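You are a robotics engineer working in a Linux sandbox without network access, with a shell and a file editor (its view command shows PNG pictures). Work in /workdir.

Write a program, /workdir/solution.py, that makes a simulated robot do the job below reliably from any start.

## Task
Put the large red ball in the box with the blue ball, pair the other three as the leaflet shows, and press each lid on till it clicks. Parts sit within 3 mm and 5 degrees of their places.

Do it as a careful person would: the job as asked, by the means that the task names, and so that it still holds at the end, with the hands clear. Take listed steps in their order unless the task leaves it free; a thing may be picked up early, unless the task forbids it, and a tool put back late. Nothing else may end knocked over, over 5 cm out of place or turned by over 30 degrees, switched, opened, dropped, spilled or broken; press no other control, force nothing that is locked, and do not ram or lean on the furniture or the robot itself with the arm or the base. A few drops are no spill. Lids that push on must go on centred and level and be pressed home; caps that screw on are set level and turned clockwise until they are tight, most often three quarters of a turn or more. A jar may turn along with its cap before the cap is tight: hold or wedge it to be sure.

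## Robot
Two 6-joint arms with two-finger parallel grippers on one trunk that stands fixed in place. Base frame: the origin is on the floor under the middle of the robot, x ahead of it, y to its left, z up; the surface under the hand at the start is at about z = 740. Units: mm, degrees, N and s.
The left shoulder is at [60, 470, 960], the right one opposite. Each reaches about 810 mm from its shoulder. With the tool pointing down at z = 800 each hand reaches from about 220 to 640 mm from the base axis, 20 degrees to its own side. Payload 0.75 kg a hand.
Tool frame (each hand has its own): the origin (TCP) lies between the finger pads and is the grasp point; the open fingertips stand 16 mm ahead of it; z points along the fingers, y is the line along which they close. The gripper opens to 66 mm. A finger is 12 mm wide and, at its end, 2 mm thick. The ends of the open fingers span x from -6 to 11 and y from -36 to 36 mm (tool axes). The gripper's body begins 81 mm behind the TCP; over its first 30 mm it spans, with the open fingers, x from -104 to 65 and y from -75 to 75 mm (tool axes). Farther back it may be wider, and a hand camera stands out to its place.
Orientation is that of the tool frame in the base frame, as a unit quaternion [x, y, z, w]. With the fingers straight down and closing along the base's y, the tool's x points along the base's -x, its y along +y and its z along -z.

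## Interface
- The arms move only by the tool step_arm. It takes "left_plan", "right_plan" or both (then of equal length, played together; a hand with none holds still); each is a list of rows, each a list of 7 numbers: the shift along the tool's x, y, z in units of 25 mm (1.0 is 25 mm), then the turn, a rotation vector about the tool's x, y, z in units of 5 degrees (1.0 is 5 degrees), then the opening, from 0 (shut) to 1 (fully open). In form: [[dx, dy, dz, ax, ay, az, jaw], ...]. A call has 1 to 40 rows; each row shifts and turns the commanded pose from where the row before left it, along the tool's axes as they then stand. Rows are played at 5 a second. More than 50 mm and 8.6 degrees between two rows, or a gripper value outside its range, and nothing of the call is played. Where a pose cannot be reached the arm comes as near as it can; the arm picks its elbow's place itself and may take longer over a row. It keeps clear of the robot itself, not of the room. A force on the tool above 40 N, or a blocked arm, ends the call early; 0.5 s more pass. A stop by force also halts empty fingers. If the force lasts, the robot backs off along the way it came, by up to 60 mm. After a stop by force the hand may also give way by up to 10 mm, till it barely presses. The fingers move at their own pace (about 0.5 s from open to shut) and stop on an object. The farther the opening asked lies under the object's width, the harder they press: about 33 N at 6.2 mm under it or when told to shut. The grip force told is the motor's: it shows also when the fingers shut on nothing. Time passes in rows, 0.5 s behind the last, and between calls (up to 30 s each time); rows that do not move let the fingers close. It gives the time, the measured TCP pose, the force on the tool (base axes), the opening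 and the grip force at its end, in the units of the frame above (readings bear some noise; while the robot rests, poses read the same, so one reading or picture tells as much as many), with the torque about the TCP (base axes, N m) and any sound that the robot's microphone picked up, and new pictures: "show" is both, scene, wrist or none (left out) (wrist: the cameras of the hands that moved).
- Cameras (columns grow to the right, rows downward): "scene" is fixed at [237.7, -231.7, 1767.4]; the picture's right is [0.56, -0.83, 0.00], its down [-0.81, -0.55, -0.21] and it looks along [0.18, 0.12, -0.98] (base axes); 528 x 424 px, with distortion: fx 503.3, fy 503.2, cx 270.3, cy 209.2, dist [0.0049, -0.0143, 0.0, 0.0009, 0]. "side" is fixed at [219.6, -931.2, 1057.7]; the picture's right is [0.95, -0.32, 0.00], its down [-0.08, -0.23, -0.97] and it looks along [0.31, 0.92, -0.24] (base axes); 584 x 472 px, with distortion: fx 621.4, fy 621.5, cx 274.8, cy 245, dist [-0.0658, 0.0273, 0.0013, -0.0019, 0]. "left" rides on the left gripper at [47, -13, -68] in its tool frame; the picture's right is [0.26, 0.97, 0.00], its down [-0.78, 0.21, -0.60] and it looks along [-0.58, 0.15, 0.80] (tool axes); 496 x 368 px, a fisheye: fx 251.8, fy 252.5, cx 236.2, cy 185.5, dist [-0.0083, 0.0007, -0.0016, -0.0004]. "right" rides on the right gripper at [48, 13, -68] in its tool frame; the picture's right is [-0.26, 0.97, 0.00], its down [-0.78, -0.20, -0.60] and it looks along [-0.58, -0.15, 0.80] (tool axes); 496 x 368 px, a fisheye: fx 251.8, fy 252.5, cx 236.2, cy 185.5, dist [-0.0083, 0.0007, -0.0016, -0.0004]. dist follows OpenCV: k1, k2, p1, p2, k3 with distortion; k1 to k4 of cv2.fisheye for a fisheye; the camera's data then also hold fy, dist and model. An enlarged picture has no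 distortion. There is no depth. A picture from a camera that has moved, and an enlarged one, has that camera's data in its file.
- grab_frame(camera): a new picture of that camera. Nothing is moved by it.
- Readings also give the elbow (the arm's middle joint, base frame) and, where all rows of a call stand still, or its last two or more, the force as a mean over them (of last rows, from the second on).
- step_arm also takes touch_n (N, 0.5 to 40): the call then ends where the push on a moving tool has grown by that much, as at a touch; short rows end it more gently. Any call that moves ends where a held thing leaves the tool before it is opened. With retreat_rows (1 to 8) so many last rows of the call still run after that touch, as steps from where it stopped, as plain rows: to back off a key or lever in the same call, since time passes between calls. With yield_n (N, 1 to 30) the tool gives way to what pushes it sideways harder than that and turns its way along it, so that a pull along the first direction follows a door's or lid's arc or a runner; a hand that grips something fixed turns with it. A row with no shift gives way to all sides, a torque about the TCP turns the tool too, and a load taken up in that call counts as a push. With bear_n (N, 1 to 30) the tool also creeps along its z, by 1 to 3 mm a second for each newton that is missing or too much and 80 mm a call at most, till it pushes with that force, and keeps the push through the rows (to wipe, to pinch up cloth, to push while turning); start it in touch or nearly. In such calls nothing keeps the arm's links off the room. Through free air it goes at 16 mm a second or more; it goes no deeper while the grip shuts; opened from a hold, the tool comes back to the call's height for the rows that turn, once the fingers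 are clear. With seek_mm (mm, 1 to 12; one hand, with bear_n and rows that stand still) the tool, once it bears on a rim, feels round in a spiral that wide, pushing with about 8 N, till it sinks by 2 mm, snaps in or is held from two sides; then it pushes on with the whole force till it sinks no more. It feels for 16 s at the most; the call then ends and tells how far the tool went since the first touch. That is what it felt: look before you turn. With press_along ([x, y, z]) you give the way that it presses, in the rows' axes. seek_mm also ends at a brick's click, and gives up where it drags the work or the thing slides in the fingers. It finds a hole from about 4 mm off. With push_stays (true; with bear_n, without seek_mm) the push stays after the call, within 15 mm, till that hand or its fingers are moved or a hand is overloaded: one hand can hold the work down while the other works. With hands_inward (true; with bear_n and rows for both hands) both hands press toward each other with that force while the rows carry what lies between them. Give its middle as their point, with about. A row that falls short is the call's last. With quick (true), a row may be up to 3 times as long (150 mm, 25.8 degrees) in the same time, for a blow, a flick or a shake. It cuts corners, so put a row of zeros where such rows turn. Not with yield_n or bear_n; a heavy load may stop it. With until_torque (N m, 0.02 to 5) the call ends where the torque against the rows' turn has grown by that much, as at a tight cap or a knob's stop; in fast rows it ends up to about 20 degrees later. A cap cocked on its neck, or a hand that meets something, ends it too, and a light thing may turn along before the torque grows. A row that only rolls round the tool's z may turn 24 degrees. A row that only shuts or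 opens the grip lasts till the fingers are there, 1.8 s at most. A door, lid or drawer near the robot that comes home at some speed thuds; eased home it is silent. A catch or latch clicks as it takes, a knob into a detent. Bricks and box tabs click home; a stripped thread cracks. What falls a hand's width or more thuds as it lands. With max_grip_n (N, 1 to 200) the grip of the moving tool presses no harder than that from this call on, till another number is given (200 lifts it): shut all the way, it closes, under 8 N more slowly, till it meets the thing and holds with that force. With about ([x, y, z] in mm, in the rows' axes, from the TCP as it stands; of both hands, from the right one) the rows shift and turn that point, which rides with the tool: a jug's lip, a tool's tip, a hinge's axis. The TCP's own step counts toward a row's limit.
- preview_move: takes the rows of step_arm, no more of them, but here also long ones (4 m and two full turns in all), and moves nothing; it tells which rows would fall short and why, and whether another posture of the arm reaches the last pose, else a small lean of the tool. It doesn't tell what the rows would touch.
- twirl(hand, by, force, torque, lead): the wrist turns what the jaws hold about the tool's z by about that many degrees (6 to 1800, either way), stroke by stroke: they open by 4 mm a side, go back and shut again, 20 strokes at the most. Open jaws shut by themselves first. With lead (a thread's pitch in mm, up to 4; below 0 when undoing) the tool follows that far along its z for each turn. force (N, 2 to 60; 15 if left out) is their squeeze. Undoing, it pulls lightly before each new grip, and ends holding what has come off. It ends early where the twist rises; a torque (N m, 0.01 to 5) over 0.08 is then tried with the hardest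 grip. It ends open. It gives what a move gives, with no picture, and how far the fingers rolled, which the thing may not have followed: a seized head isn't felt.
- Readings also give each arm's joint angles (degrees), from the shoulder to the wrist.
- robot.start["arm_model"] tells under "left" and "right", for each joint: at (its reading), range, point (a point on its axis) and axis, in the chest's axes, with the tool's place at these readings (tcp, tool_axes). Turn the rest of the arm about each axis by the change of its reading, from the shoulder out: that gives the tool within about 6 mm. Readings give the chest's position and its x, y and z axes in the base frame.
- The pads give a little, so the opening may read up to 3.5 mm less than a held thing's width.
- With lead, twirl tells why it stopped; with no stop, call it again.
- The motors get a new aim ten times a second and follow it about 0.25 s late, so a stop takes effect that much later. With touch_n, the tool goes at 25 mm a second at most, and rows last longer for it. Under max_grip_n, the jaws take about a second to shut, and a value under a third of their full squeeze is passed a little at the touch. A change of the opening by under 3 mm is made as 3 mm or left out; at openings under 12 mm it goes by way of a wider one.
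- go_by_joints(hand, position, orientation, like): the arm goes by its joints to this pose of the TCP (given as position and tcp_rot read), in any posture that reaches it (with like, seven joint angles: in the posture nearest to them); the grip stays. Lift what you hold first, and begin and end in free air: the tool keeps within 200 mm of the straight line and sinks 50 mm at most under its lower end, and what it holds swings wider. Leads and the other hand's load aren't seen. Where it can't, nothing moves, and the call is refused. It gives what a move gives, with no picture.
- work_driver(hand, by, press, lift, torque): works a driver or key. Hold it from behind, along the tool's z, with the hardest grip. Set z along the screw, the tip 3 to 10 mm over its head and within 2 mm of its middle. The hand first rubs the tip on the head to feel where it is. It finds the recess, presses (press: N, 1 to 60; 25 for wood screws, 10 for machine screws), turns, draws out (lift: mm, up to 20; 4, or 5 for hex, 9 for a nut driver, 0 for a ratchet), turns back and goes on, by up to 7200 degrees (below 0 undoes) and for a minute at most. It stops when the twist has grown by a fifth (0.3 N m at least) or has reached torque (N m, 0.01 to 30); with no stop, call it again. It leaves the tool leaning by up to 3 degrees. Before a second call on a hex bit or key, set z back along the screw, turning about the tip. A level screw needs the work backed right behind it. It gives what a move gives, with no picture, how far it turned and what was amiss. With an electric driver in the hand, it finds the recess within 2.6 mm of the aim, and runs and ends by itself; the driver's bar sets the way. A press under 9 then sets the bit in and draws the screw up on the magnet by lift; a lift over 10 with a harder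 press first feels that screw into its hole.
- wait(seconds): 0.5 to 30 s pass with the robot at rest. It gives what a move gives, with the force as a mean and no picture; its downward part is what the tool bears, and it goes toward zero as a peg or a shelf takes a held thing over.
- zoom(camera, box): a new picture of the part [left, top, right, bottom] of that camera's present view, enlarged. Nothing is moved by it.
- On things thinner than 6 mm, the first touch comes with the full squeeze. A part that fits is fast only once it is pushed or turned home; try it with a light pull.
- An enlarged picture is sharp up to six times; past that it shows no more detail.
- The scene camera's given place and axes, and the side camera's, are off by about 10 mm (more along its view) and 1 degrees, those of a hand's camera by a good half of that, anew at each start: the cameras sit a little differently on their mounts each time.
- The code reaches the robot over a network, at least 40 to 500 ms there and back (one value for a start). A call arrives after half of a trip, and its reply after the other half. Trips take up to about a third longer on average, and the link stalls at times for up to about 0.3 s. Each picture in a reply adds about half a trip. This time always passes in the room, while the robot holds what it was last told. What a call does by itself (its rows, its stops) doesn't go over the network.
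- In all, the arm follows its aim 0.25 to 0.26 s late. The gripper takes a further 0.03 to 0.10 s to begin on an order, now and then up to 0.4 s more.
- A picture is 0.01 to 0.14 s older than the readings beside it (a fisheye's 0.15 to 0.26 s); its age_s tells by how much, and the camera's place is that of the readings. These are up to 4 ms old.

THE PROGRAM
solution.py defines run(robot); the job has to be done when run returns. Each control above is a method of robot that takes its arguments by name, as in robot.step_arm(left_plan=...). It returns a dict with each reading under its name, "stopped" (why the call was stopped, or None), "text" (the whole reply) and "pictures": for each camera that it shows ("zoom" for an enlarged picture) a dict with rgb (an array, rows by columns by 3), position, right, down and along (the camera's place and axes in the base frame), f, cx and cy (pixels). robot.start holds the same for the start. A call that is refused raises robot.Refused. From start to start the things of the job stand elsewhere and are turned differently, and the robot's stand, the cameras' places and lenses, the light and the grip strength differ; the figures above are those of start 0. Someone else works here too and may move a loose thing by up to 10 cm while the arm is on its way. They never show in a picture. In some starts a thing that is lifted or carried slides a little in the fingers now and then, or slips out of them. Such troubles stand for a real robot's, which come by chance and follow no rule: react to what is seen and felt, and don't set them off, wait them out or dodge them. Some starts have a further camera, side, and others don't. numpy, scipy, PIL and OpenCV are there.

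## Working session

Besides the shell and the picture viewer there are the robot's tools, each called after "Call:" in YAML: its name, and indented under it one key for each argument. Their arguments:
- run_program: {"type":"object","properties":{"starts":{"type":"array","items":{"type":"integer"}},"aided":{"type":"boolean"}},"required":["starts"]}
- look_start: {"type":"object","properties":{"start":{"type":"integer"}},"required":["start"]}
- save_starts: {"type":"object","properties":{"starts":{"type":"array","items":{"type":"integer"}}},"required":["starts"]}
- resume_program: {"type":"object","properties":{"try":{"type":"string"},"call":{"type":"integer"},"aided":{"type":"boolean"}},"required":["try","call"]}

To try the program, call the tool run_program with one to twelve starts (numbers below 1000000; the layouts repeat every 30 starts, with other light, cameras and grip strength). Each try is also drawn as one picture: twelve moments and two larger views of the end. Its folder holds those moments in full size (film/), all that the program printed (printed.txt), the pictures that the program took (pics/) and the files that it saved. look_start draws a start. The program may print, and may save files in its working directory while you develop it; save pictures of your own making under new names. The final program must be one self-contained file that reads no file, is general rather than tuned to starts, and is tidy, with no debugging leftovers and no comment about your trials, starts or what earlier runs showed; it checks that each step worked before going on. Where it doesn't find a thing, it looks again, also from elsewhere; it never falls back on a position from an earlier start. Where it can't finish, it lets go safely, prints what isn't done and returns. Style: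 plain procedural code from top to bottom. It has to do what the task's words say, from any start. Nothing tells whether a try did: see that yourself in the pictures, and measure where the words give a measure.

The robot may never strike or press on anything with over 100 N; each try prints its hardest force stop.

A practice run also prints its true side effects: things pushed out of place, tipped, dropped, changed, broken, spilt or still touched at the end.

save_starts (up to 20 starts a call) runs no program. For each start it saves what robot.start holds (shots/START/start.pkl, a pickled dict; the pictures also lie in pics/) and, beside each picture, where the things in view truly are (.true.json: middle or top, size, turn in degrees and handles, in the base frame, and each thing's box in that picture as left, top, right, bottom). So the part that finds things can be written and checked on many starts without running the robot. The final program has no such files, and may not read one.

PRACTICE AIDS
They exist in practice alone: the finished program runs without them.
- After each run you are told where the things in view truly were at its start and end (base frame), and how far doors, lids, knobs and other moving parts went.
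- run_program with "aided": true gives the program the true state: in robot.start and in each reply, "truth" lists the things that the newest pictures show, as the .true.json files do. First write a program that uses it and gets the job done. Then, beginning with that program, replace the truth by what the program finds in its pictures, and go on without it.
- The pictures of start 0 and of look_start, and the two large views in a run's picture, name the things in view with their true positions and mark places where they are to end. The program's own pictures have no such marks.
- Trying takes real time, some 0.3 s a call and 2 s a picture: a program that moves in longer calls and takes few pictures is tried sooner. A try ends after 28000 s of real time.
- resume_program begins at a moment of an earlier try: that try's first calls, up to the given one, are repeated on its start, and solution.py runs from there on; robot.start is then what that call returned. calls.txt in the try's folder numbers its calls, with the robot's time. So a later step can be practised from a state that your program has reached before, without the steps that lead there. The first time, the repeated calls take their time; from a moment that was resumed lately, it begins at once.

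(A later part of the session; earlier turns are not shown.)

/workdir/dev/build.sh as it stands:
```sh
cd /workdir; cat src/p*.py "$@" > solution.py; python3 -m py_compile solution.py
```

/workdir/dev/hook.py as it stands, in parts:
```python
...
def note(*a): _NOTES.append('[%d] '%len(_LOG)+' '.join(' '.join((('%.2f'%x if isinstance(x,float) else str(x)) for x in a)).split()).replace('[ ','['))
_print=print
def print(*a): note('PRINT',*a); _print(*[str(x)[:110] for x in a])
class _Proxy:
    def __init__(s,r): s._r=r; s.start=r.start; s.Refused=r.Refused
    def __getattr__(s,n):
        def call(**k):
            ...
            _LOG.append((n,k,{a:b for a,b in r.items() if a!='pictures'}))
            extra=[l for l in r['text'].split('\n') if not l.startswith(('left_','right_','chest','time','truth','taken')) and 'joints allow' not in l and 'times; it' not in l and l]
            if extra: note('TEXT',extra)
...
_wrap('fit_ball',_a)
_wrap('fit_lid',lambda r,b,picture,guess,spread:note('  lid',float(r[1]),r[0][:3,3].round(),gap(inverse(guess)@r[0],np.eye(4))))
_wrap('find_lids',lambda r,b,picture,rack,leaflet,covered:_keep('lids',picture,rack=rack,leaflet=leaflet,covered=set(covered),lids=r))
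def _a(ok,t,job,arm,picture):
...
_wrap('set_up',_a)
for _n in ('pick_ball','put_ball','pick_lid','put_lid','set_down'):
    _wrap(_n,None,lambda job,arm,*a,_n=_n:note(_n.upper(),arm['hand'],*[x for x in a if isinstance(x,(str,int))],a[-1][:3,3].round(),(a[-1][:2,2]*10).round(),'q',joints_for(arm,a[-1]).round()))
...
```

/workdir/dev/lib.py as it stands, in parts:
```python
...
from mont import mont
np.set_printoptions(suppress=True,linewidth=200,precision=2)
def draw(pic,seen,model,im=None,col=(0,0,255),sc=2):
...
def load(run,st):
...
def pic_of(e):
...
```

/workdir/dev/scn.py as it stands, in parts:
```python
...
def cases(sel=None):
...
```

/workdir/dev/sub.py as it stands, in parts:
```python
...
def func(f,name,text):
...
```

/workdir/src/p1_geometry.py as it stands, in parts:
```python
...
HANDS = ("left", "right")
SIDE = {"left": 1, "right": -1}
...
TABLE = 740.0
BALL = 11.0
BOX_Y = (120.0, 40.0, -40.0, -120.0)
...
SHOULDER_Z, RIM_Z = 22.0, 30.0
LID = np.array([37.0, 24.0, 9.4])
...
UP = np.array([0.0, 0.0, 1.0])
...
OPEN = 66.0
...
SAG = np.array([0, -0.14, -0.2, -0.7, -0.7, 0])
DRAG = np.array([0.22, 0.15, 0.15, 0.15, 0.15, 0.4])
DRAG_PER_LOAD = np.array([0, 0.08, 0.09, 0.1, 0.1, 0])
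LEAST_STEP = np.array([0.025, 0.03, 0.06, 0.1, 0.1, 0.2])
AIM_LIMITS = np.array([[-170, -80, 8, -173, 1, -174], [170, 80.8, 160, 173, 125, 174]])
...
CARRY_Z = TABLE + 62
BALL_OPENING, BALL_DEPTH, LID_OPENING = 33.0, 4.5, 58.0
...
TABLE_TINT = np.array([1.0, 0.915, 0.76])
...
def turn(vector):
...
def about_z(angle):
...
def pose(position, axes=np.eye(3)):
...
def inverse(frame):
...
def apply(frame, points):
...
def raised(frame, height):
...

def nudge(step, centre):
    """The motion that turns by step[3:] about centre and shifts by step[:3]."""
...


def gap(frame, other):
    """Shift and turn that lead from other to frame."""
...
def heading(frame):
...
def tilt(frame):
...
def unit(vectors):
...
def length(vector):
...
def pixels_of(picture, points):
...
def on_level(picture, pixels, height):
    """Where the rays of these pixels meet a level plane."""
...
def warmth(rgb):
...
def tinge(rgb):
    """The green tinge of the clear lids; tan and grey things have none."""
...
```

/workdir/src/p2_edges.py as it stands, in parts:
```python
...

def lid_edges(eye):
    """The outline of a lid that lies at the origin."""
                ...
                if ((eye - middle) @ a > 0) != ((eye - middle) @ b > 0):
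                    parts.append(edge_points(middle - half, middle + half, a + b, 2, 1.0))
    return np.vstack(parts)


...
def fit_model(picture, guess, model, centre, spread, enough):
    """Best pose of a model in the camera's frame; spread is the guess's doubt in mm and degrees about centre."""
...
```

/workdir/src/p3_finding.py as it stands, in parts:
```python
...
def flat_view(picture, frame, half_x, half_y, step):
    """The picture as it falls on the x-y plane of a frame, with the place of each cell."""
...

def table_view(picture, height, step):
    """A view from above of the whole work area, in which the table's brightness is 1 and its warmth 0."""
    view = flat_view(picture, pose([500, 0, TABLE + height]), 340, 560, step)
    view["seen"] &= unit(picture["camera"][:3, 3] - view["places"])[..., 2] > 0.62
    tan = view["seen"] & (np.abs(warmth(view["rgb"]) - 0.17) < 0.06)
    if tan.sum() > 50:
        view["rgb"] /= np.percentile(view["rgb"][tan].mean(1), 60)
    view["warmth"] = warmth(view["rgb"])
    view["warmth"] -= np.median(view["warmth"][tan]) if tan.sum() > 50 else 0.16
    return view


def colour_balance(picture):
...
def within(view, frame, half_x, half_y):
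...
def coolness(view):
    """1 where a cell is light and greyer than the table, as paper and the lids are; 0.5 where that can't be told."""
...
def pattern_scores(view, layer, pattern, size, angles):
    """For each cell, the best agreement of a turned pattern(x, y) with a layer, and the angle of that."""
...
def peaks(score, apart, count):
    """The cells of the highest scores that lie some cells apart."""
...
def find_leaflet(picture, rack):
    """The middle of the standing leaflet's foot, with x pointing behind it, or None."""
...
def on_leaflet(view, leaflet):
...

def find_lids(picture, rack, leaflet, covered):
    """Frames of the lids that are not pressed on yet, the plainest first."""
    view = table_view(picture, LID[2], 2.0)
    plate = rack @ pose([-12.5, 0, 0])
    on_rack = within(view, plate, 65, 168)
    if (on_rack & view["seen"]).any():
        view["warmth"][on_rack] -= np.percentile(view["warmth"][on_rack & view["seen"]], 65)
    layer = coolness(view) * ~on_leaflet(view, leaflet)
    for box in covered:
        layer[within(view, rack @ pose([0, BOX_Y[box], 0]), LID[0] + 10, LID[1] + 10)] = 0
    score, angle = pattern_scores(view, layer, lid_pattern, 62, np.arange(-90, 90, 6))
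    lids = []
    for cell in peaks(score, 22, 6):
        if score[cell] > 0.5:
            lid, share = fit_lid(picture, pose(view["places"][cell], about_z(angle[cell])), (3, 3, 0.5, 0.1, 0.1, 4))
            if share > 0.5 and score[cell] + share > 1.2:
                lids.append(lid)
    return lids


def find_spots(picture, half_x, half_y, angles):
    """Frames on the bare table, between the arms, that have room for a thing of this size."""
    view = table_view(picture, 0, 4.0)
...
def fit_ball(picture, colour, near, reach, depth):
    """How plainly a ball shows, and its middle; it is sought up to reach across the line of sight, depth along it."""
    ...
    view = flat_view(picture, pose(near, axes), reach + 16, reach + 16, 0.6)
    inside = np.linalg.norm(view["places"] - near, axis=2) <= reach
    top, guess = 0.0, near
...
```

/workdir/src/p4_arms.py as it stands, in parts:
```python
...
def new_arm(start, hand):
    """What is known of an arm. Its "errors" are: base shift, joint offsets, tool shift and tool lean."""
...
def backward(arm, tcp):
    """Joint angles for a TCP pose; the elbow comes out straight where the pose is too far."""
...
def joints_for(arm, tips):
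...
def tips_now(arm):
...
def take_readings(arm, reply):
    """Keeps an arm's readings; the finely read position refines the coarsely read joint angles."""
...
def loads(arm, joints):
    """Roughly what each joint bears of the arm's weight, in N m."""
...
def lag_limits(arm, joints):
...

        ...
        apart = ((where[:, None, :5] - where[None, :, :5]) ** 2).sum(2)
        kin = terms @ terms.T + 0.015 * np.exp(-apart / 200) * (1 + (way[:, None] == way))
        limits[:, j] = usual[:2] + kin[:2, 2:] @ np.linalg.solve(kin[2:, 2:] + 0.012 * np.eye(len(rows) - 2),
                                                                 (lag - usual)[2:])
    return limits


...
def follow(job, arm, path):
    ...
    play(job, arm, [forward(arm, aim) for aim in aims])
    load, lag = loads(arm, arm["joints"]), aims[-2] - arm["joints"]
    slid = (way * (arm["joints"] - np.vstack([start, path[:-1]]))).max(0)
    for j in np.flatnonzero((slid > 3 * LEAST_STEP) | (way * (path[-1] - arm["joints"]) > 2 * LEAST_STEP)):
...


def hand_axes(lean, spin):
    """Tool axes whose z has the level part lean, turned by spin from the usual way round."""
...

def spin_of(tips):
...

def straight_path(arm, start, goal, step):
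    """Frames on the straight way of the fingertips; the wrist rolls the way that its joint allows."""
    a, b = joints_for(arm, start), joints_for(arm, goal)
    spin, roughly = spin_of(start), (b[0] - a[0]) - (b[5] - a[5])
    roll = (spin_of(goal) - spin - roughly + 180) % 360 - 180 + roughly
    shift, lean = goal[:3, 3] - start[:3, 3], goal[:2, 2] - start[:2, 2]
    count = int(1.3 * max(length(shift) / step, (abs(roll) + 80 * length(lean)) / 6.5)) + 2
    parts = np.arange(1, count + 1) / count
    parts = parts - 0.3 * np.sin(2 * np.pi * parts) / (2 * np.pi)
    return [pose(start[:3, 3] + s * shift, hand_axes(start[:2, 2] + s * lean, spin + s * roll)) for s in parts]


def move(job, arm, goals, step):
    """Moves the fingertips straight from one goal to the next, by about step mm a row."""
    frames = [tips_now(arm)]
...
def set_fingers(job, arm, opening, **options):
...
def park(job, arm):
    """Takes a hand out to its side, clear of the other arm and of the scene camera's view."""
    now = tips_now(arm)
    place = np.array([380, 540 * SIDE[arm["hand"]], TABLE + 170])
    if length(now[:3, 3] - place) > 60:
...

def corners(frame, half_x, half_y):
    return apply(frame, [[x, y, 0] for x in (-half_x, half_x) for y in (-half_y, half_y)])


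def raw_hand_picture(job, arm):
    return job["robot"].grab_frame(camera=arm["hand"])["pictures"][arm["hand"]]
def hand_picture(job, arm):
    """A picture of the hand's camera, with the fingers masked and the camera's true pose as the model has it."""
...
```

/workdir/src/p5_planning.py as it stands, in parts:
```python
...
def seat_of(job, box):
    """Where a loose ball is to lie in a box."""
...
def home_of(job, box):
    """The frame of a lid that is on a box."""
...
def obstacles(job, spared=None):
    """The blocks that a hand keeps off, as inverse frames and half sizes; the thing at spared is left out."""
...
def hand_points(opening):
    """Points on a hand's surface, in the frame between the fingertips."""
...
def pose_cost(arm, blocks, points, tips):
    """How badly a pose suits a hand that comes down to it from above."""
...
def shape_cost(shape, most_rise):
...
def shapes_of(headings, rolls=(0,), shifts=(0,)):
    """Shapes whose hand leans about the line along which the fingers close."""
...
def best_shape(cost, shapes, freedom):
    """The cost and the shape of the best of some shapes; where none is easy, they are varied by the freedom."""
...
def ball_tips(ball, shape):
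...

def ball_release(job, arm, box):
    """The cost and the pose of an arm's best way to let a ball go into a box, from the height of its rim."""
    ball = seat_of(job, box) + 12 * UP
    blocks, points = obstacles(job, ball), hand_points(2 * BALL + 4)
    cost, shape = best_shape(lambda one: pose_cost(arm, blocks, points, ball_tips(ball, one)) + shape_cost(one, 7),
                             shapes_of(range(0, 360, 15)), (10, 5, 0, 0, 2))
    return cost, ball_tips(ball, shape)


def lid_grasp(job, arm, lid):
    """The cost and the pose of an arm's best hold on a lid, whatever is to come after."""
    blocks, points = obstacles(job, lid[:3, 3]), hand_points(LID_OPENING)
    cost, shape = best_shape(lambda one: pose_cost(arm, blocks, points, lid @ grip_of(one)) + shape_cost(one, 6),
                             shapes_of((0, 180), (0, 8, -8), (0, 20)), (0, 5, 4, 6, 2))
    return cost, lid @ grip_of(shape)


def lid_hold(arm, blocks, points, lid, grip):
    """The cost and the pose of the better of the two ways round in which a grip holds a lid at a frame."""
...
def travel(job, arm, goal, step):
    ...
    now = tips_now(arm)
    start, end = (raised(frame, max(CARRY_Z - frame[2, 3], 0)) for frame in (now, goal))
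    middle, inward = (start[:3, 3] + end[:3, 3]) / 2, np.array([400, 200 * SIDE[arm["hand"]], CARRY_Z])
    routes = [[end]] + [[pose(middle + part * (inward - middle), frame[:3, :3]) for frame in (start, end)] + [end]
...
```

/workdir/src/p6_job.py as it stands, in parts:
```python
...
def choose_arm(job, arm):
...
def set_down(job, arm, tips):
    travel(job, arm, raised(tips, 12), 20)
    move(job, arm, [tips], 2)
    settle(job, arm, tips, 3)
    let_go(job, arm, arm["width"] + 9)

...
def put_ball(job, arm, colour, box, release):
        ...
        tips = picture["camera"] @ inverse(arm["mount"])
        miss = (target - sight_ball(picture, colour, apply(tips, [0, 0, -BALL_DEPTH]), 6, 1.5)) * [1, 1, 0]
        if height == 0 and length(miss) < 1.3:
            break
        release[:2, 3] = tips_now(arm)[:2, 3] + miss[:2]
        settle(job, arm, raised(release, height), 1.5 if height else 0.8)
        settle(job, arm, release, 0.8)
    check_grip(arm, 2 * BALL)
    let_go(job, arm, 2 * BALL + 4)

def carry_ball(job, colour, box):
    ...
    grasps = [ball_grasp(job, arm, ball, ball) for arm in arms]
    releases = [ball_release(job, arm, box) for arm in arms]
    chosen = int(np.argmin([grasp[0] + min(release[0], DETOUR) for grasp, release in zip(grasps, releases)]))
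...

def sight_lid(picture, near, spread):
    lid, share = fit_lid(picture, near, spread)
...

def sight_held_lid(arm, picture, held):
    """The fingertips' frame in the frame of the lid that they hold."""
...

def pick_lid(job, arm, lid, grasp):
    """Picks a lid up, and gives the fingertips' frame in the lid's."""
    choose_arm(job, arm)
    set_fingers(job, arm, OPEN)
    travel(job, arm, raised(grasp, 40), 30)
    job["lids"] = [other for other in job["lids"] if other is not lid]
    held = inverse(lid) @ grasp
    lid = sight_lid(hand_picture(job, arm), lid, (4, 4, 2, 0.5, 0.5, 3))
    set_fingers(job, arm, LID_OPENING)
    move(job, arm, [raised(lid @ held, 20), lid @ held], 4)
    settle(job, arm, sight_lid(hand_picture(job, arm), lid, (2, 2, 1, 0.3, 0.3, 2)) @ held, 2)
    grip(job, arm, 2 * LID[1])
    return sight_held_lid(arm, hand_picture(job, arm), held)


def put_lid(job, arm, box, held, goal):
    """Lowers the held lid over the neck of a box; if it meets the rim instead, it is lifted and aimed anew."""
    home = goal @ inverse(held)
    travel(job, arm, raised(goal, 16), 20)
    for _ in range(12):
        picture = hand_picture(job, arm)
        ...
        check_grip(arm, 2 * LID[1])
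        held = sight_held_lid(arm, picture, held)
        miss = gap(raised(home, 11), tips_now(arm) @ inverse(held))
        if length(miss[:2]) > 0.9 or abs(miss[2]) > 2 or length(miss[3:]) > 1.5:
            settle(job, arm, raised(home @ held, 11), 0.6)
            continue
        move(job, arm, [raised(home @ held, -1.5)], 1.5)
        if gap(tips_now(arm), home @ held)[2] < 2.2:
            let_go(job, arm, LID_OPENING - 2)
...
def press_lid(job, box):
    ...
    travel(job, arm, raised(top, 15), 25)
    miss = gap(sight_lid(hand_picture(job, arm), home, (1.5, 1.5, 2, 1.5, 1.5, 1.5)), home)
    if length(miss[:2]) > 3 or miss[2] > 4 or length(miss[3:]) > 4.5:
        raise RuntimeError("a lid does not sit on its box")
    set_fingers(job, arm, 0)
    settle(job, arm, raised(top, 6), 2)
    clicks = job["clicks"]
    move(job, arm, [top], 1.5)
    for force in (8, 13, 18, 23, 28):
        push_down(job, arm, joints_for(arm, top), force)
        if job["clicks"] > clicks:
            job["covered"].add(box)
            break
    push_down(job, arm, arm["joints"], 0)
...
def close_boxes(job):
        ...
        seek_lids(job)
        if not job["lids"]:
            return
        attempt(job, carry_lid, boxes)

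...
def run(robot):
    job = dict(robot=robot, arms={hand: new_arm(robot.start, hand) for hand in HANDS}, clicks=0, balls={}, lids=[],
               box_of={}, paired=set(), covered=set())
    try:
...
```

View /workdir/tmp/m.png

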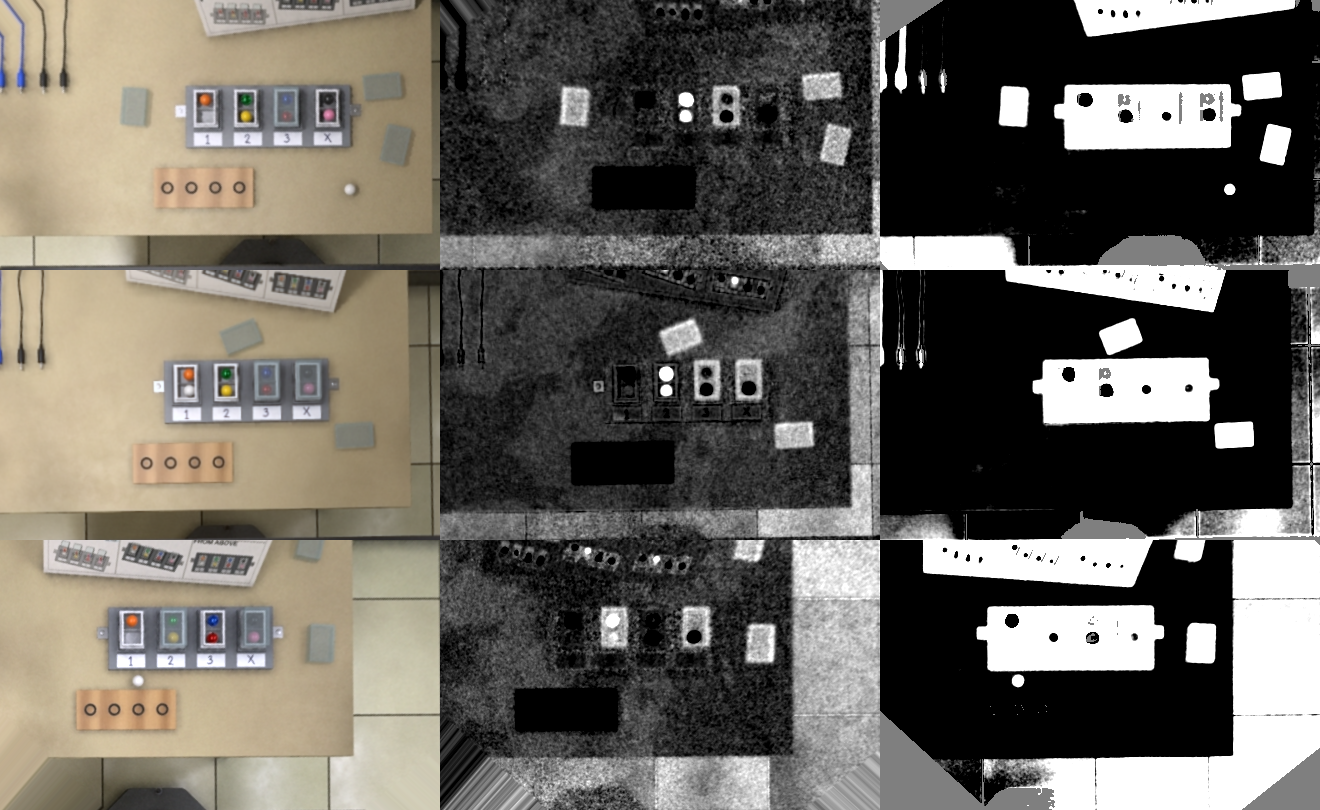

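```bash
cd /workdir && cat dev/e4.py; cat > tmp/gp.py <<'E'
import sys; sys.path.insert(0,'/workdir/dev')
exec(open('/workdir/dev/lib.py').read())
from scipy.optimize import minimize
A=[a for st in (0,17,24) for a in pickle.load(open(f'runs/022_start{st}/job.pkl','rb'))['arms'].values()]
for j in range(6):
    R=[np.array(a['lags'][j]) for a in A]
    def K(r,p):
        where,borne,way,lag=r[:,:6],r[:,6],r[:,7],r[:,8]
        usual = SAG[j] * borne + way * (DRAG[j] + DRAG_PER_LOAD[j] * np.abs(borne))
        terms = np.c_[0.15 + 0 * way, 0.4 * SAG[j] * borne, 0.4 * (usual - SAG[j] * borne)]
        apart = ((where[:, None, :5] - where[None, :, :5]) ** 2).sum(2)
        return terms@terms.T+p[0]**2*np.exp(-apart/p[2]**2)*(1+(way[:,None]==way))+p[1]**2*np.eye(len(r)),lag-usual
    def nll(x):
        t=0
        for r in R:
            k,y=K(r,np.exp(x)); c=np.linalg.cholesky(k); z=np.linalg.solve(c,y); t+=np.log(np.diag(c)).sum()+3*np.log(1+z*z/5).sum()
        return t
    def inn(p):
        o=[]
        for r in R:
            k,y=K(r,p); c=np.linalg.cholesky(k); o+=list((np.linalg.solve(c,y)*np.diag(c))[8:])
        return np.std(o),np.median(np.abs(o))*1.48
    x=minimize(nll,np.log([.1,.1,14]),method='Nelder-Mead').x
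    print(j,[len(r) for r in R],np.exp(x).round(3),'old',np.round(inn([.122,.11,14]),3),'new',np.round(inn(np.exp(x)),3),'none',np.round(inn([0,np.exp(x[1]),14]),3),'simple',np.round(inn([np.exp(x[1])*.5,np.exp(x[1]),30]),3))
E
sed -i 's/precision=2/precision=2/' dev/lib.py; python3 -c "
import numpy as np
src=open('tmp/gp.py').read().replace('from scipy.optimize import minimize','from scipy.optimize import minimize; np.set_printoptions(precision=3)')
exec(src)"
```

```text
def run(robot):
    import pickle
    job=dict(robot=robot,clicks=0,covered=set(),arms={h:new_arm(robot.start,h) for h in HANDS})
    for arm in job['arms'].values(): take_up_aim(job,arm); park(job,arm)
    rng=np.random.default_rng(0); D=[]
    def mv(kind,arm,G,step):
        q=arm['joints']; move(job,arm,[G],step); D.append(dict(kind=kind,hand=arm['hand'],n=len(_LOG),q0=q,goal=joints_for(arm,G),q=arm['joints'],miss=gap(tips_now(arm),G)))
    for hand,s in (('right',-1),('left',1)):
        arm=job['arms'][hand]
        for P,lean,spin in (([350,200*s,830],[0,0],0),([490,100*s,830],[.1,0],-170*s),([440,0,830],[.3,0],0),([520,180*s,830],[.3,0],-170*s)):
            G=pose(P,hand_axes(lean,spin)); mv('far',arm,raised(G,30),30); mv('down30',arm,G,8)
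            for i in range(5): mv('small',arm,pose(rng.normal(size=3)*1.2)@G,2)
            for i in range(3): mv('up',arm,raised(G,11),2); mv('down',arm,G,1.5)
        park(job,arm)
    pickle.dump(D,open('D.pkl','wb'))
    for k in ('far','down30','small','up','down'):
        M=np.array([d['miss'] for d in D if d['kind']==k]); note(k,(M.mean(0)*100).round(),(M.std(0)*100).round())Traceback (most recent call last):
  File "<string>", line 4, in <module>
    exec(src)
    ~~~~^^^^^
  File "<string>", line 4, in <module>
    exec(src)
    
KeyError: 'arms'
```

```bash
cd /workdir && python3 - <<'E'
s=open('tmp/gp.py').read()
a=s.index('A=['); b=s.index('for j in range(6)')
s=s[:a]+'''np.set_printoptions(precision=3)
A=[]
for st in (0,17,24):
    L,_=load(22,st); start=pickle.load(open(f'shots/{st}/start.pkl','rb')); arms={h:new_arm(start,h) for h in HANDS}
    for n,k,r in L:
        if n=='go_by_joints':
            a=arms[k['hand']]; a['aim']=pose(k['position'],Rotation.from_quat(k['orientation']).as_matrix()); take_readings(a,r); continue
        h=[x for x in HANDS if x+'_plan' in k][0]; a=arms[h]; q0=a['joints']; aims=[]
        for row in k[h+'_plan']:
            a['aim']=a['aim']@pose(np.array(row[:3])*25,turn(np.array(row[3:6])*5)); aims.append(backward(a,a['aim']))
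        take_readings(a,r); d=aims[-2]-aims[-1]; way=np.sign(d)*(np.abs(d)>.04); ld=loads(a,a['joints'])
        for j in range(6):
            if way[j]*(a['joints']-q0)[j]>3*LEAST_STEP[j]: a['lags'][j].append([*a['joints'],ld[j],way[j],(aims[-2]-a['joints'])[j]])
    A+=arms.values()
'''+s[b:]
open('tmp/gp.py','w').write(s)
E
python3 tmp/gp.py
```

```text
Traceback (most recent call last):
  File "/workdir/tmp/gp.py", line 14, in <module>
    take_readings(a,r); d=aims[-2]-aims[-1]; way=np.sign(d)*(np.abs(d)>.04); ld=loads(a,a['joints'])
                          ~~~~^^^^
IndexError: list index out of range
```

```bash
cd /workdir && sed -i 's/take_readings(a,r); d=aims\[-2\]/take_readings(a,r); aims=aims[:1]+aims; d=aims[-2]/' tmp/gp.py && python3 tmp/gp.py
```

```text
0 [19, 15, 27, 21, 22, 20] [0.014 0.064 3.485] old [0.082 0.076] new [0.074 0.066] none [0.074 0.062] simple [0.078 0.066]
1 [45, 47, 43, 47, 47, 47] [0.086 0.014 0.33 ] old [0.16  0.145] new [0.148 0.131] none [0.159 0.15 ] simple [0.159 0.146]
2 [47, 48, 40, 42, 46, 42] [ 0.096  0.183 79.303] old [0.277 0.245] new [0.263 0.23 ] none [0.269 0.254] simple [0.267 0.241]
3 [10, 8, 6, 6, 7, 5] [0.097 0.06  2.74 ] old [0.049 0.073] new [0.053 0.078] none [0.044 0.065] simple [0.049 0.072]
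4 [38, 36, 31, 19, 30, 39] [0.087 0.176 7.751] old [0.272 0.27 ] new [0.266 0.281] none [0.27  0.263] simple [0.268 0.275]
5 [15, 10, 11, 7, 9, 9] [ 0.019  0.161 16.14 ] old [0.219 0.222] new [0.163 0.159] none [0.162 0.159] simple [0.181 0.159]
```

```bash
cd /workdir && python3 - <<'E'
import sys; sys.path.insert(0,'dev'); from sub import *
# ---- lids: two edge rules
sub(2,'''def lid_edges(eye):''','''def lid_edges(eye, layer):''')
sub(2,"a + b, 2, 1.0))","a + b, layer, 1.0))")
func(3,'fit_lid','''
def over_rack(rack, places, margin):
    local = apply(inverse(rack), places)
    return (np.abs(local[..., 0] + 12.7) < 62.2 + margin) & (np.abs(local[..., 1]) < 165 + margin)


def fit_lid(picture, rack, guess, spread):
    """A lid's frame near the guess, and the share of its outline that was found."""
    behind = on_level(picture, pixels_of(picture, corners(guess, LID[0], LID[1])), TABLE + 8)
    layer = 2 if over_rack(rack, behind, 0).any() else 1
    fit = fit_model(picture, inverse(picture["camera"]) @ guess, lambda eye: lid_edges(eye, layer), (0, 0, 0), spread,
                    0.85)
    return picture["camera"] @ fit["seen"], fit["share"] * (fit["count"] > 70)
''')
func(4,'corners','')
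sub(1,'''def nudge(step''','''def corners(frame, half_x, half_y):
    return apply(frame, [[x, y, 0] for x in (-half_x, half_x) for y in (-half_y, half_y)])


def nudge(step''')
func(3,'table_view','''
def table_view(picture, height, step):
    """A view from above of the whole work area, in which the table has a brightness of 1, no warmth and no tinge."""
    view = flat_view(picture, pose([500, 0, TABLE + height]), 340, 560, step)
    view["seen"] &= unit(picture["camera"][:3, 3] - view["places"])[..., 2] > 0.62
    tan = view["rgb"][view["seen"] & (np.abs(warmth(view["rgb"]) - 0.17) < 0.06)]
    tan = tan if len(tan) > 50 else TABLE_TINT[None]
    light = np.percentile(tan.mean(1), 60)
    view["rgb"] /= light
    view["warmth"], view["tinge"] = (kind(view["rgb"]) - np.median(kind(tan / light)) for kind in (warmth, tinge))
    return view
''')
func(3,'find_lids','''
def find_lids(picture, rack, leaflet, covered):
    """Frames of the lids that are not pressed on yet: greyer than the table, or greener than the rack."""
    view = table_view(picture, LID[2], 2.0)
    layer = np.where(over_rack(rack, view["places"], 3), np.clip(view["tinge"] / 0.02 - 0.4, 0, 1), coolness(view))
    layer[on_leaflet(view, leaflet)] = 0
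    for box in covered:
        top = on_level(picture, pixels_of(picture, apply(rack, [0, BOX_Y[box], RIM_Z])), TABLE + LID[2])
        layer[within(view, pose(top, rack[:3, :3]), LID[0] + 6, LID[1] + 6)] = 0
    score, angle = pattern_scores(view, layer, lid_pattern, 62, np.arange(-90, 90, 6))
    lids = []
    for cell in peaks(score, 22, 6):
        place, spread, enough = view["places"][cell], (3, 3, 0.5, 0.1, 0.1, 4), 1.2
        if over_rack(rack, place, 0):
            place = on_level(picture, pixels_of(picture, place), TABLE + RIM_Z + 4)
            spread, enough = (3, 3, 2, 3, 3, 4), 0.95
        if score[cell] > 0.45:
            lid, share = fit_lid(picture, rack, pose(place, about_z(angle[cell])), spread)
            if score[cell] + share > enough:
                lids.append(lid)
    return lids
''')
sub(3,'''    inside = np.linalg.norm(view["places"] - near''','''    view["rgb"] /= np.clip(np.percentile(view["rgb"].mean(2), 65), 0.5, 1)
    inside = np.linalg.norm(view["places"] - near''')
# ---- lags
sub(1,'LEAST_STEP =','SCATTER = np.array([0.07, 0.13, 0.2, 0.12, 0.2, 0.16])\nLEAST_STEP =')
sub(4,'''        kin = terms @ terms.T + 0.015 * np.exp(-apart / 200) * (1 + (way[:, None] == way))
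        limits[:, j] = usual[:2] + kin[:2, 2:] @ np.linalg.solve(kin[2:, 2:] + 0.012 * np.eye(len(rows) - 2),
                                                                 (lag - usual)[2:])
''','''        kin = terms @ terms.T / SCATTER[j] ** 2 + 0.2 * np.exp(-apart / 500) * (1 + (way[:, None] == way))
        limits[:, j] = usual[:2] + kin[:2, 2:] @ np.linalg.solve(kin[2:, 2:] + np.eye(len(rows) - 2), (lag - usual)[2:])
''')
sub(4,'''    load, lag = loads(arm, arm["joints"]), aims[-2] - arm["joints"]
''','''    load = loads(arm, arm["joints"])
    lag = aims[-2] - path[-1] + np.clip(path[-1] - arm["joints"], -4 * SCATTER, 4 * SCATTER)
''')
func(4,'settle','''
def settle(job, arm, goal, tolerance):
    """Moves to a goal nearby, and goes on correcting till the readings show it within the tolerance."""
    for tries in range(14):
        miss = gap(goal, tips_now(arm)) / (1 + max(tries - 5, 0) / 10)
        if length(miss[:2]) < tolerance and abs(miss[2]) < 1.3 and length(miss[3:]) < 0.4 + tolerance:
            return
        if tries > 1 and length(miss[:3]) > 6:
            raise RuntimeError(f"{arm['hand']} hand: it does not get to its place")
        move(job, arm, [goal], 2)


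def touch_down(job, arm, goal):
    """A slow move that may end in touch, so that it tells nothing of the joints' lags."""
    lags = [list(shown) for shown in arm["lags"]]
    move(job, arm, [goal], 1.5)
    arm["lags"] = lags
''')
func(4,'straight_path','''
def straight_path(arm, start, goal, step):
    """Frames on the straight way of the fingertips; the wrist rolls as its joint allows, and a held lid stays level."""
    a, b = joints_for(arm, start), joints_for(arm, goal)
    spin, roughly = spin_of(start), (b[0] - a[0]) - (b[5] - a[5])
    roll = (spin_of(goal) - spin - roughly + 180) % 360 - 180 + roughly
    swing = roll * holds_lid(arm)
    shift, lean = goal[:3, 3] - start[:3, 3], about_z(-swing) @ goal[:3, 2] - start[:3, 2]
    count = int(1.3 * max(length(shift) / step, (abs(roll) + 80 * length(lean)) / 6.5)) + 2
    parts = np.arange(1, count + 1) / count
    parts = parts - 0.3 * np.sin(2 * np.pi * parts) / (2 * np.pi)
    return [pose(start[:3, 3] + s * shift,
                 hand_axes((about_z(s * swing) @ (start[:3, 2] + s * lean))[:2], spin + s * roll)) for s in parts]
''')
sub(4,'''def hand_axes(''','''def holds_lid(arm):
    return arm["opening"] == 0 and arm["width"] > 3 * BALL


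def hand_axes(''')
sub(5,'''    start, end = (raised(frame, max(CARRY_Z - frame[2, 3], 0)) for frame in (now, goal))
    middle, inward = (start[:3, 3] + end[:3, 3]) / 2, np.array([400, 200 * SIDE[arm["hand"]], CARRY_Z])''',
'''    start, end = (raised(frame, max(height - frame[2, 3], 0)) for frame in (now, goal))
    middle, inward = (start[:3, 3] + end[:3, 3]) / 2, np.array([400, 200 * SIDE[arm["hand"]], height])''')
sub(5,'''    now = tips_now(arm)
    start''','''    now, height = tips_now(arm), CARRY_Z + LID[2] * holds_lid(arm)
    start''')
func(5,'ball_release','''
def ball_release(job, arm, box):
    """The cost and the pose of an arm's best way to let a ball go into a box, from just over its rim.

    The fingers have most room across the box, and the camera tells the ball's place best when it looks down.
    """
    ball = seat_of(job, box) + 14 * UP
    blocks, points = obstacles(job, ball), hand_points(2 * BALL + 4)

    def cost_of(shape):
        tips = ball_tips(ball, shape)
        sight = unit(ball - apply(tips, arm["mount"][:3, 3]))
        return (pose_cost(arm, blocks, points, tips) + shape_cost(shape, 7) + 2 * length(sight[:2]) ** 2
                + (tips[:3, 1] @ job["rack"][:3, 0]) ** 2)

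    cost, shape = best_shape(cost_of, shapes_of(range(0, 360, 15)), (10, 5, 0, 0, 2))
    return cost, ball_tips(ball, shape)
''')
# ---- job
sub(6,'''    move(job, arm, [tips], 2)
    settle(job, arm, tips, 3)
    let_go''','''    settle(job, arm, raised(tips, 5), 3)
    touch_down(job, arm, tips)
    let_go''')
sub(6,'''        miss = (target - sight_ball(picture, colour, apply(tips, [0, 0, -BALL_DEPTH]), 6, 1.5)) * [1, 1, 0]
        if height == 0 and length(miss) < 1.3:
            break
        release[:2, 3] = tips_now(arm)[:2, 3] + miss[:2]
        settle(job, arm, raised(release, height), 1.5 if height else 0.8)
        settle(job, arm, release, 0.8)
    check_grip(arm, 2 * BALL)
    let_go(job, arm, 2 * BALL + 4)''','''        ball = apply(tips, [0, 0, -BALL_DEPTH])
        plainness, seen = fit_ball(picture, colour, ball, 6, 1.5)
        miss = (target - (seen if plainness > 0.08 else ball))[:2]
        if height == 0 and length(miss) < 1.2:
            break
        release[:2, 3] = tips_now(arm)[:2, 3] + miss
        settle(job, arm, raised(release, height), 2)
        settle(job, arm, release, 0.7)
    check_grip(arm, 2 * BALL)
    let_go(job, arm, 2 * BALL + 3)''')
func(6,'sight_lid','''
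def sight_lid(job, picture, near, spread):
    lid, share = fit_lid(picture, job["rack"], near, spread)
    if share < 0.35:
        raise RuntimeError("a lid is not where it was")
    return lid
''')
func(6,'sight_held_lid','''
def sight_held_lid(job, arm, picture, held):
    """The fingertips' frame in the frame of the lid that they hold."""
    tips = picture["camera"] @ inverse(arm["mount"])
    return inverse(sight_lid(job, picture, tips @ inverse(held), (2, 1, 2, 2.5, 3, 2))) @ tips
''')
func(6,'pick_lid','''
def pick_lid(job, arm, lid, grasp):
    """Picks a lid up, and gives the fingertips' frame in the lid's."""
    choose_arm(job, arm)
    set_fingers(job, arm, OPEN)
    travel(job, arm, raised(grasp, 40), 30)
    job["lids"] = [other for other in job["lids"] if other is not lid]
    held = inverse(lid) @ grasp
    uneven = np.array([0, 0, 5, 5, 5, 0]) * over_rack(job["rack"], lid[:3, 3], 20)
    lid = sight_lid(job, hand_picture(job, arm), lid, uneven + (4, 4, 2, 0.5, 0.5, 3))
    set_fingers(job, arm, LID_OPENING)
    move(job, arm, [raised(lid @ held, 20), lid @ held], 4)
    settle(job, arm, sight_lid(job, hand_picture(job, arm), lid, uneven / 4 + (2, 2, 1, 0.3, 0.3, 2)) @ held, 2)
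    grip(job, arm, 2 * LID[1])
    return sight_held_lid(job, arm, hand_picture(job, arm), held)
''')
sub(6,'''    travel(job, arm, raised(goal, 16), 20)
''','''    travel(job, arm, raised(goal, 18), 20)
    job["clicks"] = 0
    job["askew"].discard(box)
''')
sub(6,'held = sight_held_lid(arm, picture, held)','held = sight_held_lid(job, arm, picture, held)')
sub(6,'''        miss = gap(raised(home, 11), tips_now''','''        miss = gap(raised(home, 12), tips_now''')
sub(6,'''raised(home @ held, 11), 0.6)''','''raised(home @ held, 12), 0.7)''')
sub(6,'''        move(job, arm, [raised(home @ held, -1.5)], 1.5)
        if gap(tips_now(arm), home @ held)[2] < 2.2:''','''        touch_down(job, arm, raised(home @ held, -1))
        if job["clicks"] or gap(tips_now(arm), home @ held)[2] < 3.5:''')
sub(6,'''    miss = gap(sight_lid(hand_picture(job, arm), home, (1.5, 1.5, 2, 1.5, 1.5, 1.5)), home)
    if length(miss[:2]) > 3 or miss[2] > 4 or length(miss[3:]) > 4.5:
''','''    miss = gap(sight_lid(job, hand_picture(job, arm), raised(home, 1), (1.5, 1.5, 2.5, 2.5, 2.5, 1.5)), home)
    if length(miss[:2]) > 3.5 or miss[2] > 4.5 or length(miss[3:]) > 4.5:
        job["askew"].add(box)
''')
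sub(6,'''    clicks = job["clicks"]
    move(job, arm, [top], 1.5)
''','''    touch_down(job, arm, top)
''')
sub(6,'''        if job["clicks"] > clicks:
            job["covered"].add(box)
''','''        if job["clicks"] and force > 15:
            job["covered"].add(box)
            job["clicks"] = 0
''')
sub(6,'''        if not job["lids"]:
            return
        attempt(job, carry_lid, boxes)''','''        sitting = [box for box in boxes for lid in job["lids"]
                   if length(gap(lid, home_of(job, box))[:2]) < 4 and box not in job["askew"]]
        if sitting:
            attempt(job, press_lid, sitting[0])
        elif job["lids"]:
            attempt(job, carry_lid, boxes)
        else:
            return''')
sub(6,'covered=set())','covered=set(), askew=set())')
s=open('dev/hook.py').read()
s=s.replace("lambda r,b,picture,guess,spread:note('  lid'","lambda r,b,picture,rack,guess,spread:note('  lid'").replace("and 'times; it' not in l","and 'times; it' not in l and 'stops so far' not in l")
open('dev/hook.py','w').write(s)
E
cat > tmp/fl.py <<'E'
exec(open('/workdir/dev/scn.py').read())
_f=fit_lid; _p=peaks; S=[]
def fit_lid(*a):
    r=_f(*a); S.append(r); return r
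n=0;E=[]
for s,p,rack,tr,T in cases():
    lf=find_leaflet(p,rack); S.clear(); L=find_lids(p,rack,lf,set())
    tl=[t for t in T if t['name']=='box lid']
    for l in L:
        d=min(length(l[:2,3]-t['centre'][:2]) for t in tl)
        if d>4: print(s,'false',l[:3,3].round(),round(d),[round(x[1],2) for x in S if x[0] is l])
        else: E.append(d)
    for t in tr:
        if t['name']=='box lid' and not any(length(l[:2,3]-t['centre'][:2])<4 for l in L):
            dark=(flat_view(p,pose(t['centre'],about_z(t['yaw']+90)),40,27,3)['rgb'].mean(2)<.45).mean()
            if dark<.1: print(s,'missed',t['centre'],round(dark,2),[(x[0][:2,3].round(),round(x[1],2)) for x in S if length(x[0][:2,3]-t['centre'][:2])<30])
print(len(E),np.percentile(E,[50,90,100]))
E
python3 tmp/fl.py
```

```text
10 false [ 611. -236.  749.] 4 [np.float64(0.57)]
13 false [ 671. -208.  749.] 5 [np.float64(0.76)]
13 missed [667.0, -210.0, 749.0] 0.0 [(array([ 671., -208.]), np.float64(0.76))]
19 false [201. 528. 749.] 571 [np.float64(0.47)]
29 false [261. 349. 750.] 391 [np.float64(0.66)]
33 false [197. 294. 749.] 433 [np.float64(0.59)]
54 false [ 448. -292.  749.] 111 [np.float64(0.73)]
54 missed [715.0, -180.0, 749.0] 0.0 [(array([ 717., -183.]), np.float64(0.34))]
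68 false [ 337. -249.  749.] 4 [np.float64(0.67)]
68 missed [338.0, -245.0, 749.0] 0.0 [(array([ 337., -249.]), np.float64(0.67))]
76 false [377. -77. 749.] 10 [np.float64(0.55)]
78 false [ 401. -310.  749.] 4 [np.float64(0.57)]
78 missed [400.0, -306.0, 749.0] 0.0 [(array([ 401., -310.]), np.float64(0.57))]
79 false [ 336. -131.  749.] 4 [np.float64(0.59)]
79 missed [334.0, -127.0, 749.0] 0.0 [(array([ 336., -131.]), np.float64(0.59))]
247 [1.62 2.73 3.52]
```

```bash
cd /workdir && cat > tmp/fl2.py <<'E'
exec(open('/workdir/dev/scn.py').read())
ims=[]
for s,p,rack,tr,T in cases((19,29,33,54,76,13)):
    lf=find_leaflet(p,rack); L=find_lids(p,rack,lf,set()); im=None
    for l in L: im=draw(p,inverse(p['camera'])@l,lambda e:lid_edges(e,1),im,sc=1)
    ims.append(cv2.resize(im,(480,380)))
cv2.imwrite('tmp/m.png',np.vstack([np.hstack(ims[:3]),np.hstack(ims[3:])]))
E
python3 tmp/fl2.py; sh dev/build.sh dev/hook.py
```

```text
(no output)
```

View /workdir/tmp/m.png

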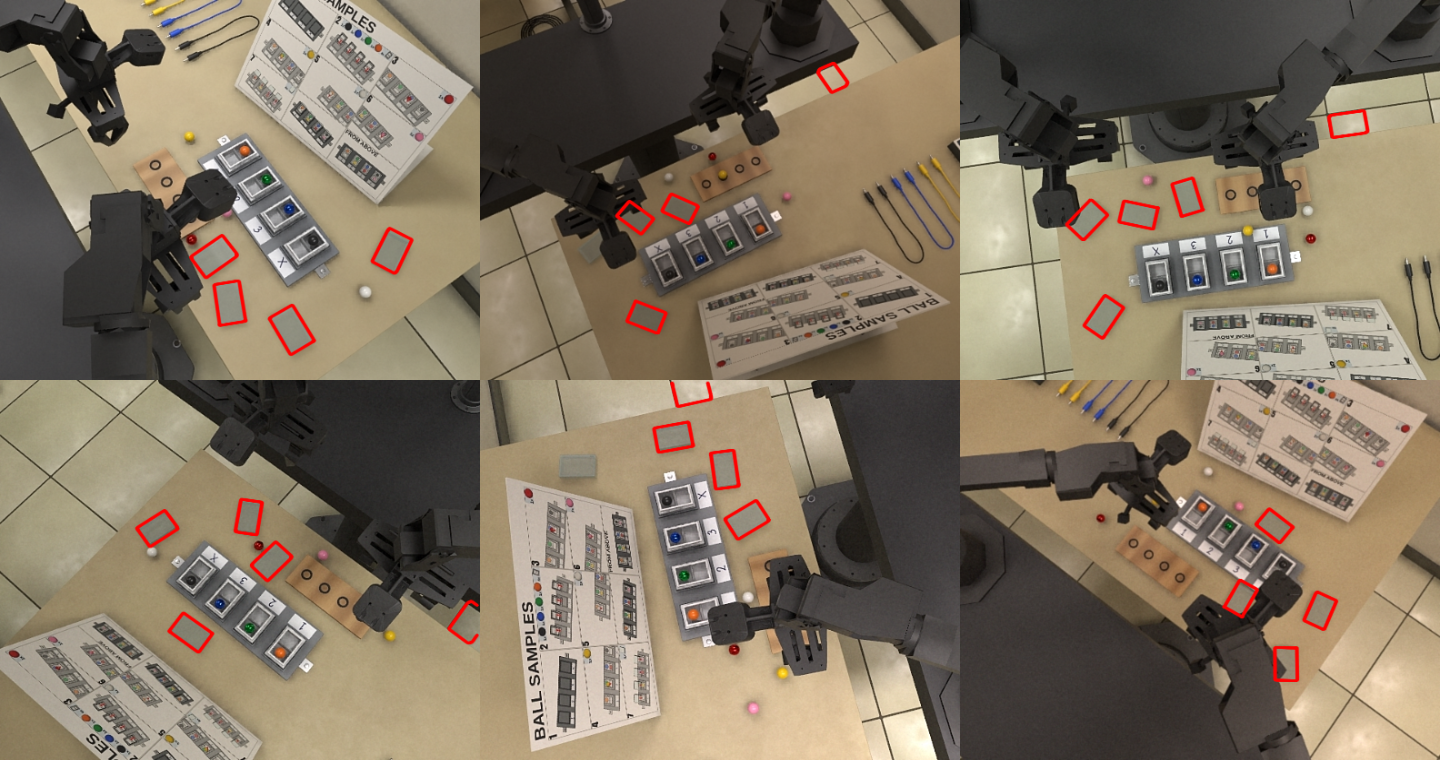

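```bash
cd /workdir && python3 - <<'E'
import sys; sys.path.insert(0,'dev'); from sub import *
sub(3,"(3, 3, 0.5, 0.1, 0.1, 4), 1.2","(3, 3, 0.5, 0.1, 0.1, 4), 0.9")
sub(3,"(3, 3, 2, 3, 3, 4), 0.95","(3, 3, 2, 3, 3, 4), 0.6")
sub(3,"score[cell] + share > enough","score[cell] + 0.3 * share > enough")
E
python3 tmp/fl.py | grep -v ' [45] \[np'; cat > tmp/fl3.py <<'E'
exec(open('/workdir/dev/scn.py').read())
for st in (0,17,24):
  L,EV=load(16,st); E=[e for e in EV if e['kind']=='lids']
  for e in E[-6:]:
    p=pic_of(e); print(st,e['n'],p['name'],len(e['covered']),[np.r_[l[:3,3],heading(l),tilt(l)].round().astype(int).tolist() for l in find_lids(p,e['rack'],e['leaflet'],set())])
E
python3 tmp/fl3.py; sh dev/build.sh dev/hook.py
```

```text
13 missed [667.0, -210.0, 749.0] 0.0 [(array([ 671., -208.]), np.float64(0.76))]
68 missed [338.0, -245.0, 749.0] 0.0 [(array([ 337., -249.]), np.float64(0.67))]
78 missed [400.0, -306.0, 749.0] 0.0 [(array([ 401., -310.]), np.float64(0.57))]
79 missed [334.0, -127.0, 749.0] 0.0 [(array([ 336., -131.]), np.float64(0.59))]
240 [1.62 2.69 3.52]
0 262 left 0 []
0 264 left 0 [[506, 170, 750, -4, 0]]
0 301 scene 1 [[431, -350, 749, -13, 0], [548, -323, 749, -84, 0], [508, 175, 749, -5, 0], [503, -134, 776, 0, 9]]
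0 304 left 1 [[508, 169, 748, -4, 0], [482, -54, 781, 7, 9]]
0 306 left 1 [[488, -140, 777, -81, 5]]
0 308 left 1 [[507, 169, 750, -4, 0], [518, -149, 768, -91, 9]]
17 201 scene 0 [[341, -88, 749, -77, 0], [390, -268, 749, -86, 0], [622, -331, 749, -19, 0], [589, -40, 749, -69, 0]]
17 224 scene 0 [[341, -89, 749, -77, 0], [390, -268, 749, -86, 0], [622, -331, 749, -19, 0], [588, -40, 749, -69, 0]]
17 250 scene 0 [[390, -268, 749, -86, 0], [341, -88, 749, -77, 0], [622, -331, 749, -19, 0], [589, -40, 749, -69, 0]]
17 252 scene 0 [[391, -268, 749, -86, 0], [341, -88, 749, -77, 0], [622, -331, 749, -19, 0], [589, -40, 749, -68, 0]]
17 301 scene 1 [[391, -268, 749, -86, 0], [341, -88, 749, -77, 0], [588, -40, 749, -69, 0], [494, -172, 774, 0, 6]]
17 346 scene 2 [[390, -268, 749, -86, 0], [589, -40, 749, -69, 0], [494, -172, 774, 1, 2], [493, -91, 774, 1, 4]]
24 429 left 2 [[526, 93, 770, -83, 17], [554, 102, 768, -85, 4]]
24 431 left 2 [[558, -55, 769, -91, 8]]
24 433 left 2 []
24 437 right 2 [[514, -199, 748, -3, 0], [549, -57, 775, -95, 8], [544, 112, 766, 0, 3], [537, 85, 778, -11, 4]]
24 439 right 2 [[527, 110, 774, -94, 4], [550, 110, 773, -90, 2]]
24 441 right 2 [[511, -198, 747, -2, 0], [554, 105, 774, -90, 6], [541, -94, 767, 1, 2]]
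```

```bash
cd /workdir && cat > tmp/fl3.py <<'E'
exec(open('/workdir/dev/scn.py').read())
import inspect
_f=fit_lid
def fit_lid(*a):
    r=_f(*a); v=inspect.currentframe().f_back.f_locals
    if over_rack(a[1],a[2][:3,3],0): print('   ',r[0][:3,3].round(),round(heading(r[0])),'score %.2f share %.2f'%(v['score'][v['cell']],r[1]))
    return r
for st in (0,17,24):
  L,EV=load(16,st); E=[e for e in EV if e['kind']=='lids' and e['covered']]
  for e in E[:7]:
    p=pic_of(e); print(st,e['n'],p['name'],[apply(e['rack'],[0,BOX_Y[b],0])[:2].round() for b in e['covered']]); find_lids(p,e['rack'],e['leaflet'],set())
E
python3 tmp/fl3.py
```

```text
0 301 scene [array([ 502., -135.])]
    [ 503. -134.  776.] 0 score 0.53 share 0.73
0 304 left [array([ 502., -135.])]
    [482. -54. 781.] 7 score 0.49 share 0.42
0 306 left [array([ 502., -135.])]
    [ 488. -140.  777.] -81 score 0.56 share 0.37
0 308 left [array([ 502., -135.])]
    [ 518. -149.  768.] -91 score 0.55 share 0.87
17 301 scene [array([ 494., -173.])]
    [ 494. -172.  774.] 0 score 0.65 share 0.82
17 346 scene [array([493., -93.]), array([ 494., -173.])]
    [ 494. -172.  774.] 1 score 0.63 share 0.84
    [493. -91. 774.] 1 score 0.57 share 0.85
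24 376 scene [array([537.,  99.])]
    [539.  98. 773.] -1 score 0.92 share 0.84
24 379 left [array([537.,  99.])]
    [523.  91. 776.] -88 score 0.70 share 0.47
    [561.  96. 772.] -98 score 0.46 share 0.39
24 381 left [array([537.,  99.])]
24 383 left [array([537.,  99.])]
24 387 right [array([537.,  99.])]
    [536.  83. 775.] -7 score 0.55 share 0.48
    [546. 119. 771.] -2 score 0.55 share 0.58
24 389 right [array([537.,  99.])]
    [525. 110. 774.] -90 score 0.71 share 0.43
    [550. 111. 774.] -91 score 0.59 share 0.47
24 391 right [array([537.,  99.])]
    [550. 105. 774.] -82 score 0.64 share 0.69
```

```bash
cd /workdir && python3 - <<'E'
import sys; sys.path.insert(0,'dev'); from sub import *
func(3,'find_lids','''
def find_lids(picture, rack, leaflet, covered):
    """Frames of the lids that are not pressed on yet: greyer than the table, or greener than the rack."""
    view = table_view(picture, LID[2], 2.0)
    layer = np.where(over_rack(rack, view["places"], 3), np.clip(view["tinge"] / 0.02 - 0.4, 0, 1), coolness(view))
    layer[on_leaflet(view, leaflet)] = 0
    for box in covered:
        top = on_level(picture, pixels_of(picture, apply(rack, [0, BOX_Y[box], RIM_Z])), TABLE + LID[2])
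        layer[within(view, pose(top, rack[:3, :3]), LID[0] + 6, LID[1] + 6)] = 0
    score, angle = pattern_scores(view, layer, lid_pattern, 62, np.arange(-90, 90, 6))
    lids = []
    for cell in peaks(score, 22, 10):
        place, axes = view["places"][cell], about_z(angle[cell])
        if score[cell] > 0.6 and not over_rack(rack, place, 0):
            lid, share = fit_lid(picture, rack, pose(place, axes), (3, 3, 0.5, 0.1, 0.1, 4))
            lids += [lid] * int(score[cell] + 0.3 * share > 0.9)
        elif score[cell] > 0.35 and over_rack(rack, place, 0) and picture["name"] == "scene":
            place = on_level(picture, pixels_of(picture, place), TABLE + RIM_Z + 4)
            lid, share = fit_lid(picture, rack, pose(place, axes), (3, 3, 2, 1, 1, 4))
            lids += [lid] * int(score[cell] + share > 0.9)
    return lids[:len(BOX_Y) - len(covered)]
''')
E
python3 tmp/fl.py | grep -v ' [45] \[np'; sh dev/build.sh dev/hook.py
```

```text
13 missed [667.0, -210.0, 749.0] 0.0 [(array([ 671., -208.]), np.float64(0.76))]
68 missed [338.0, -245.0, 749.0] 0.0 [(array([ 337., -249.]), np.float64(0.67))]
78 missed [400.0, -306.0, 749.0] 0.0 [(array([ 401., -310.]), np.float64(0.57))]
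79 missed [334.0, -127.0, 749.0] 0.0 [(array([ 336., -131.]), np.float64(0.59))]
240 [1.62 2.69 3.52]
```

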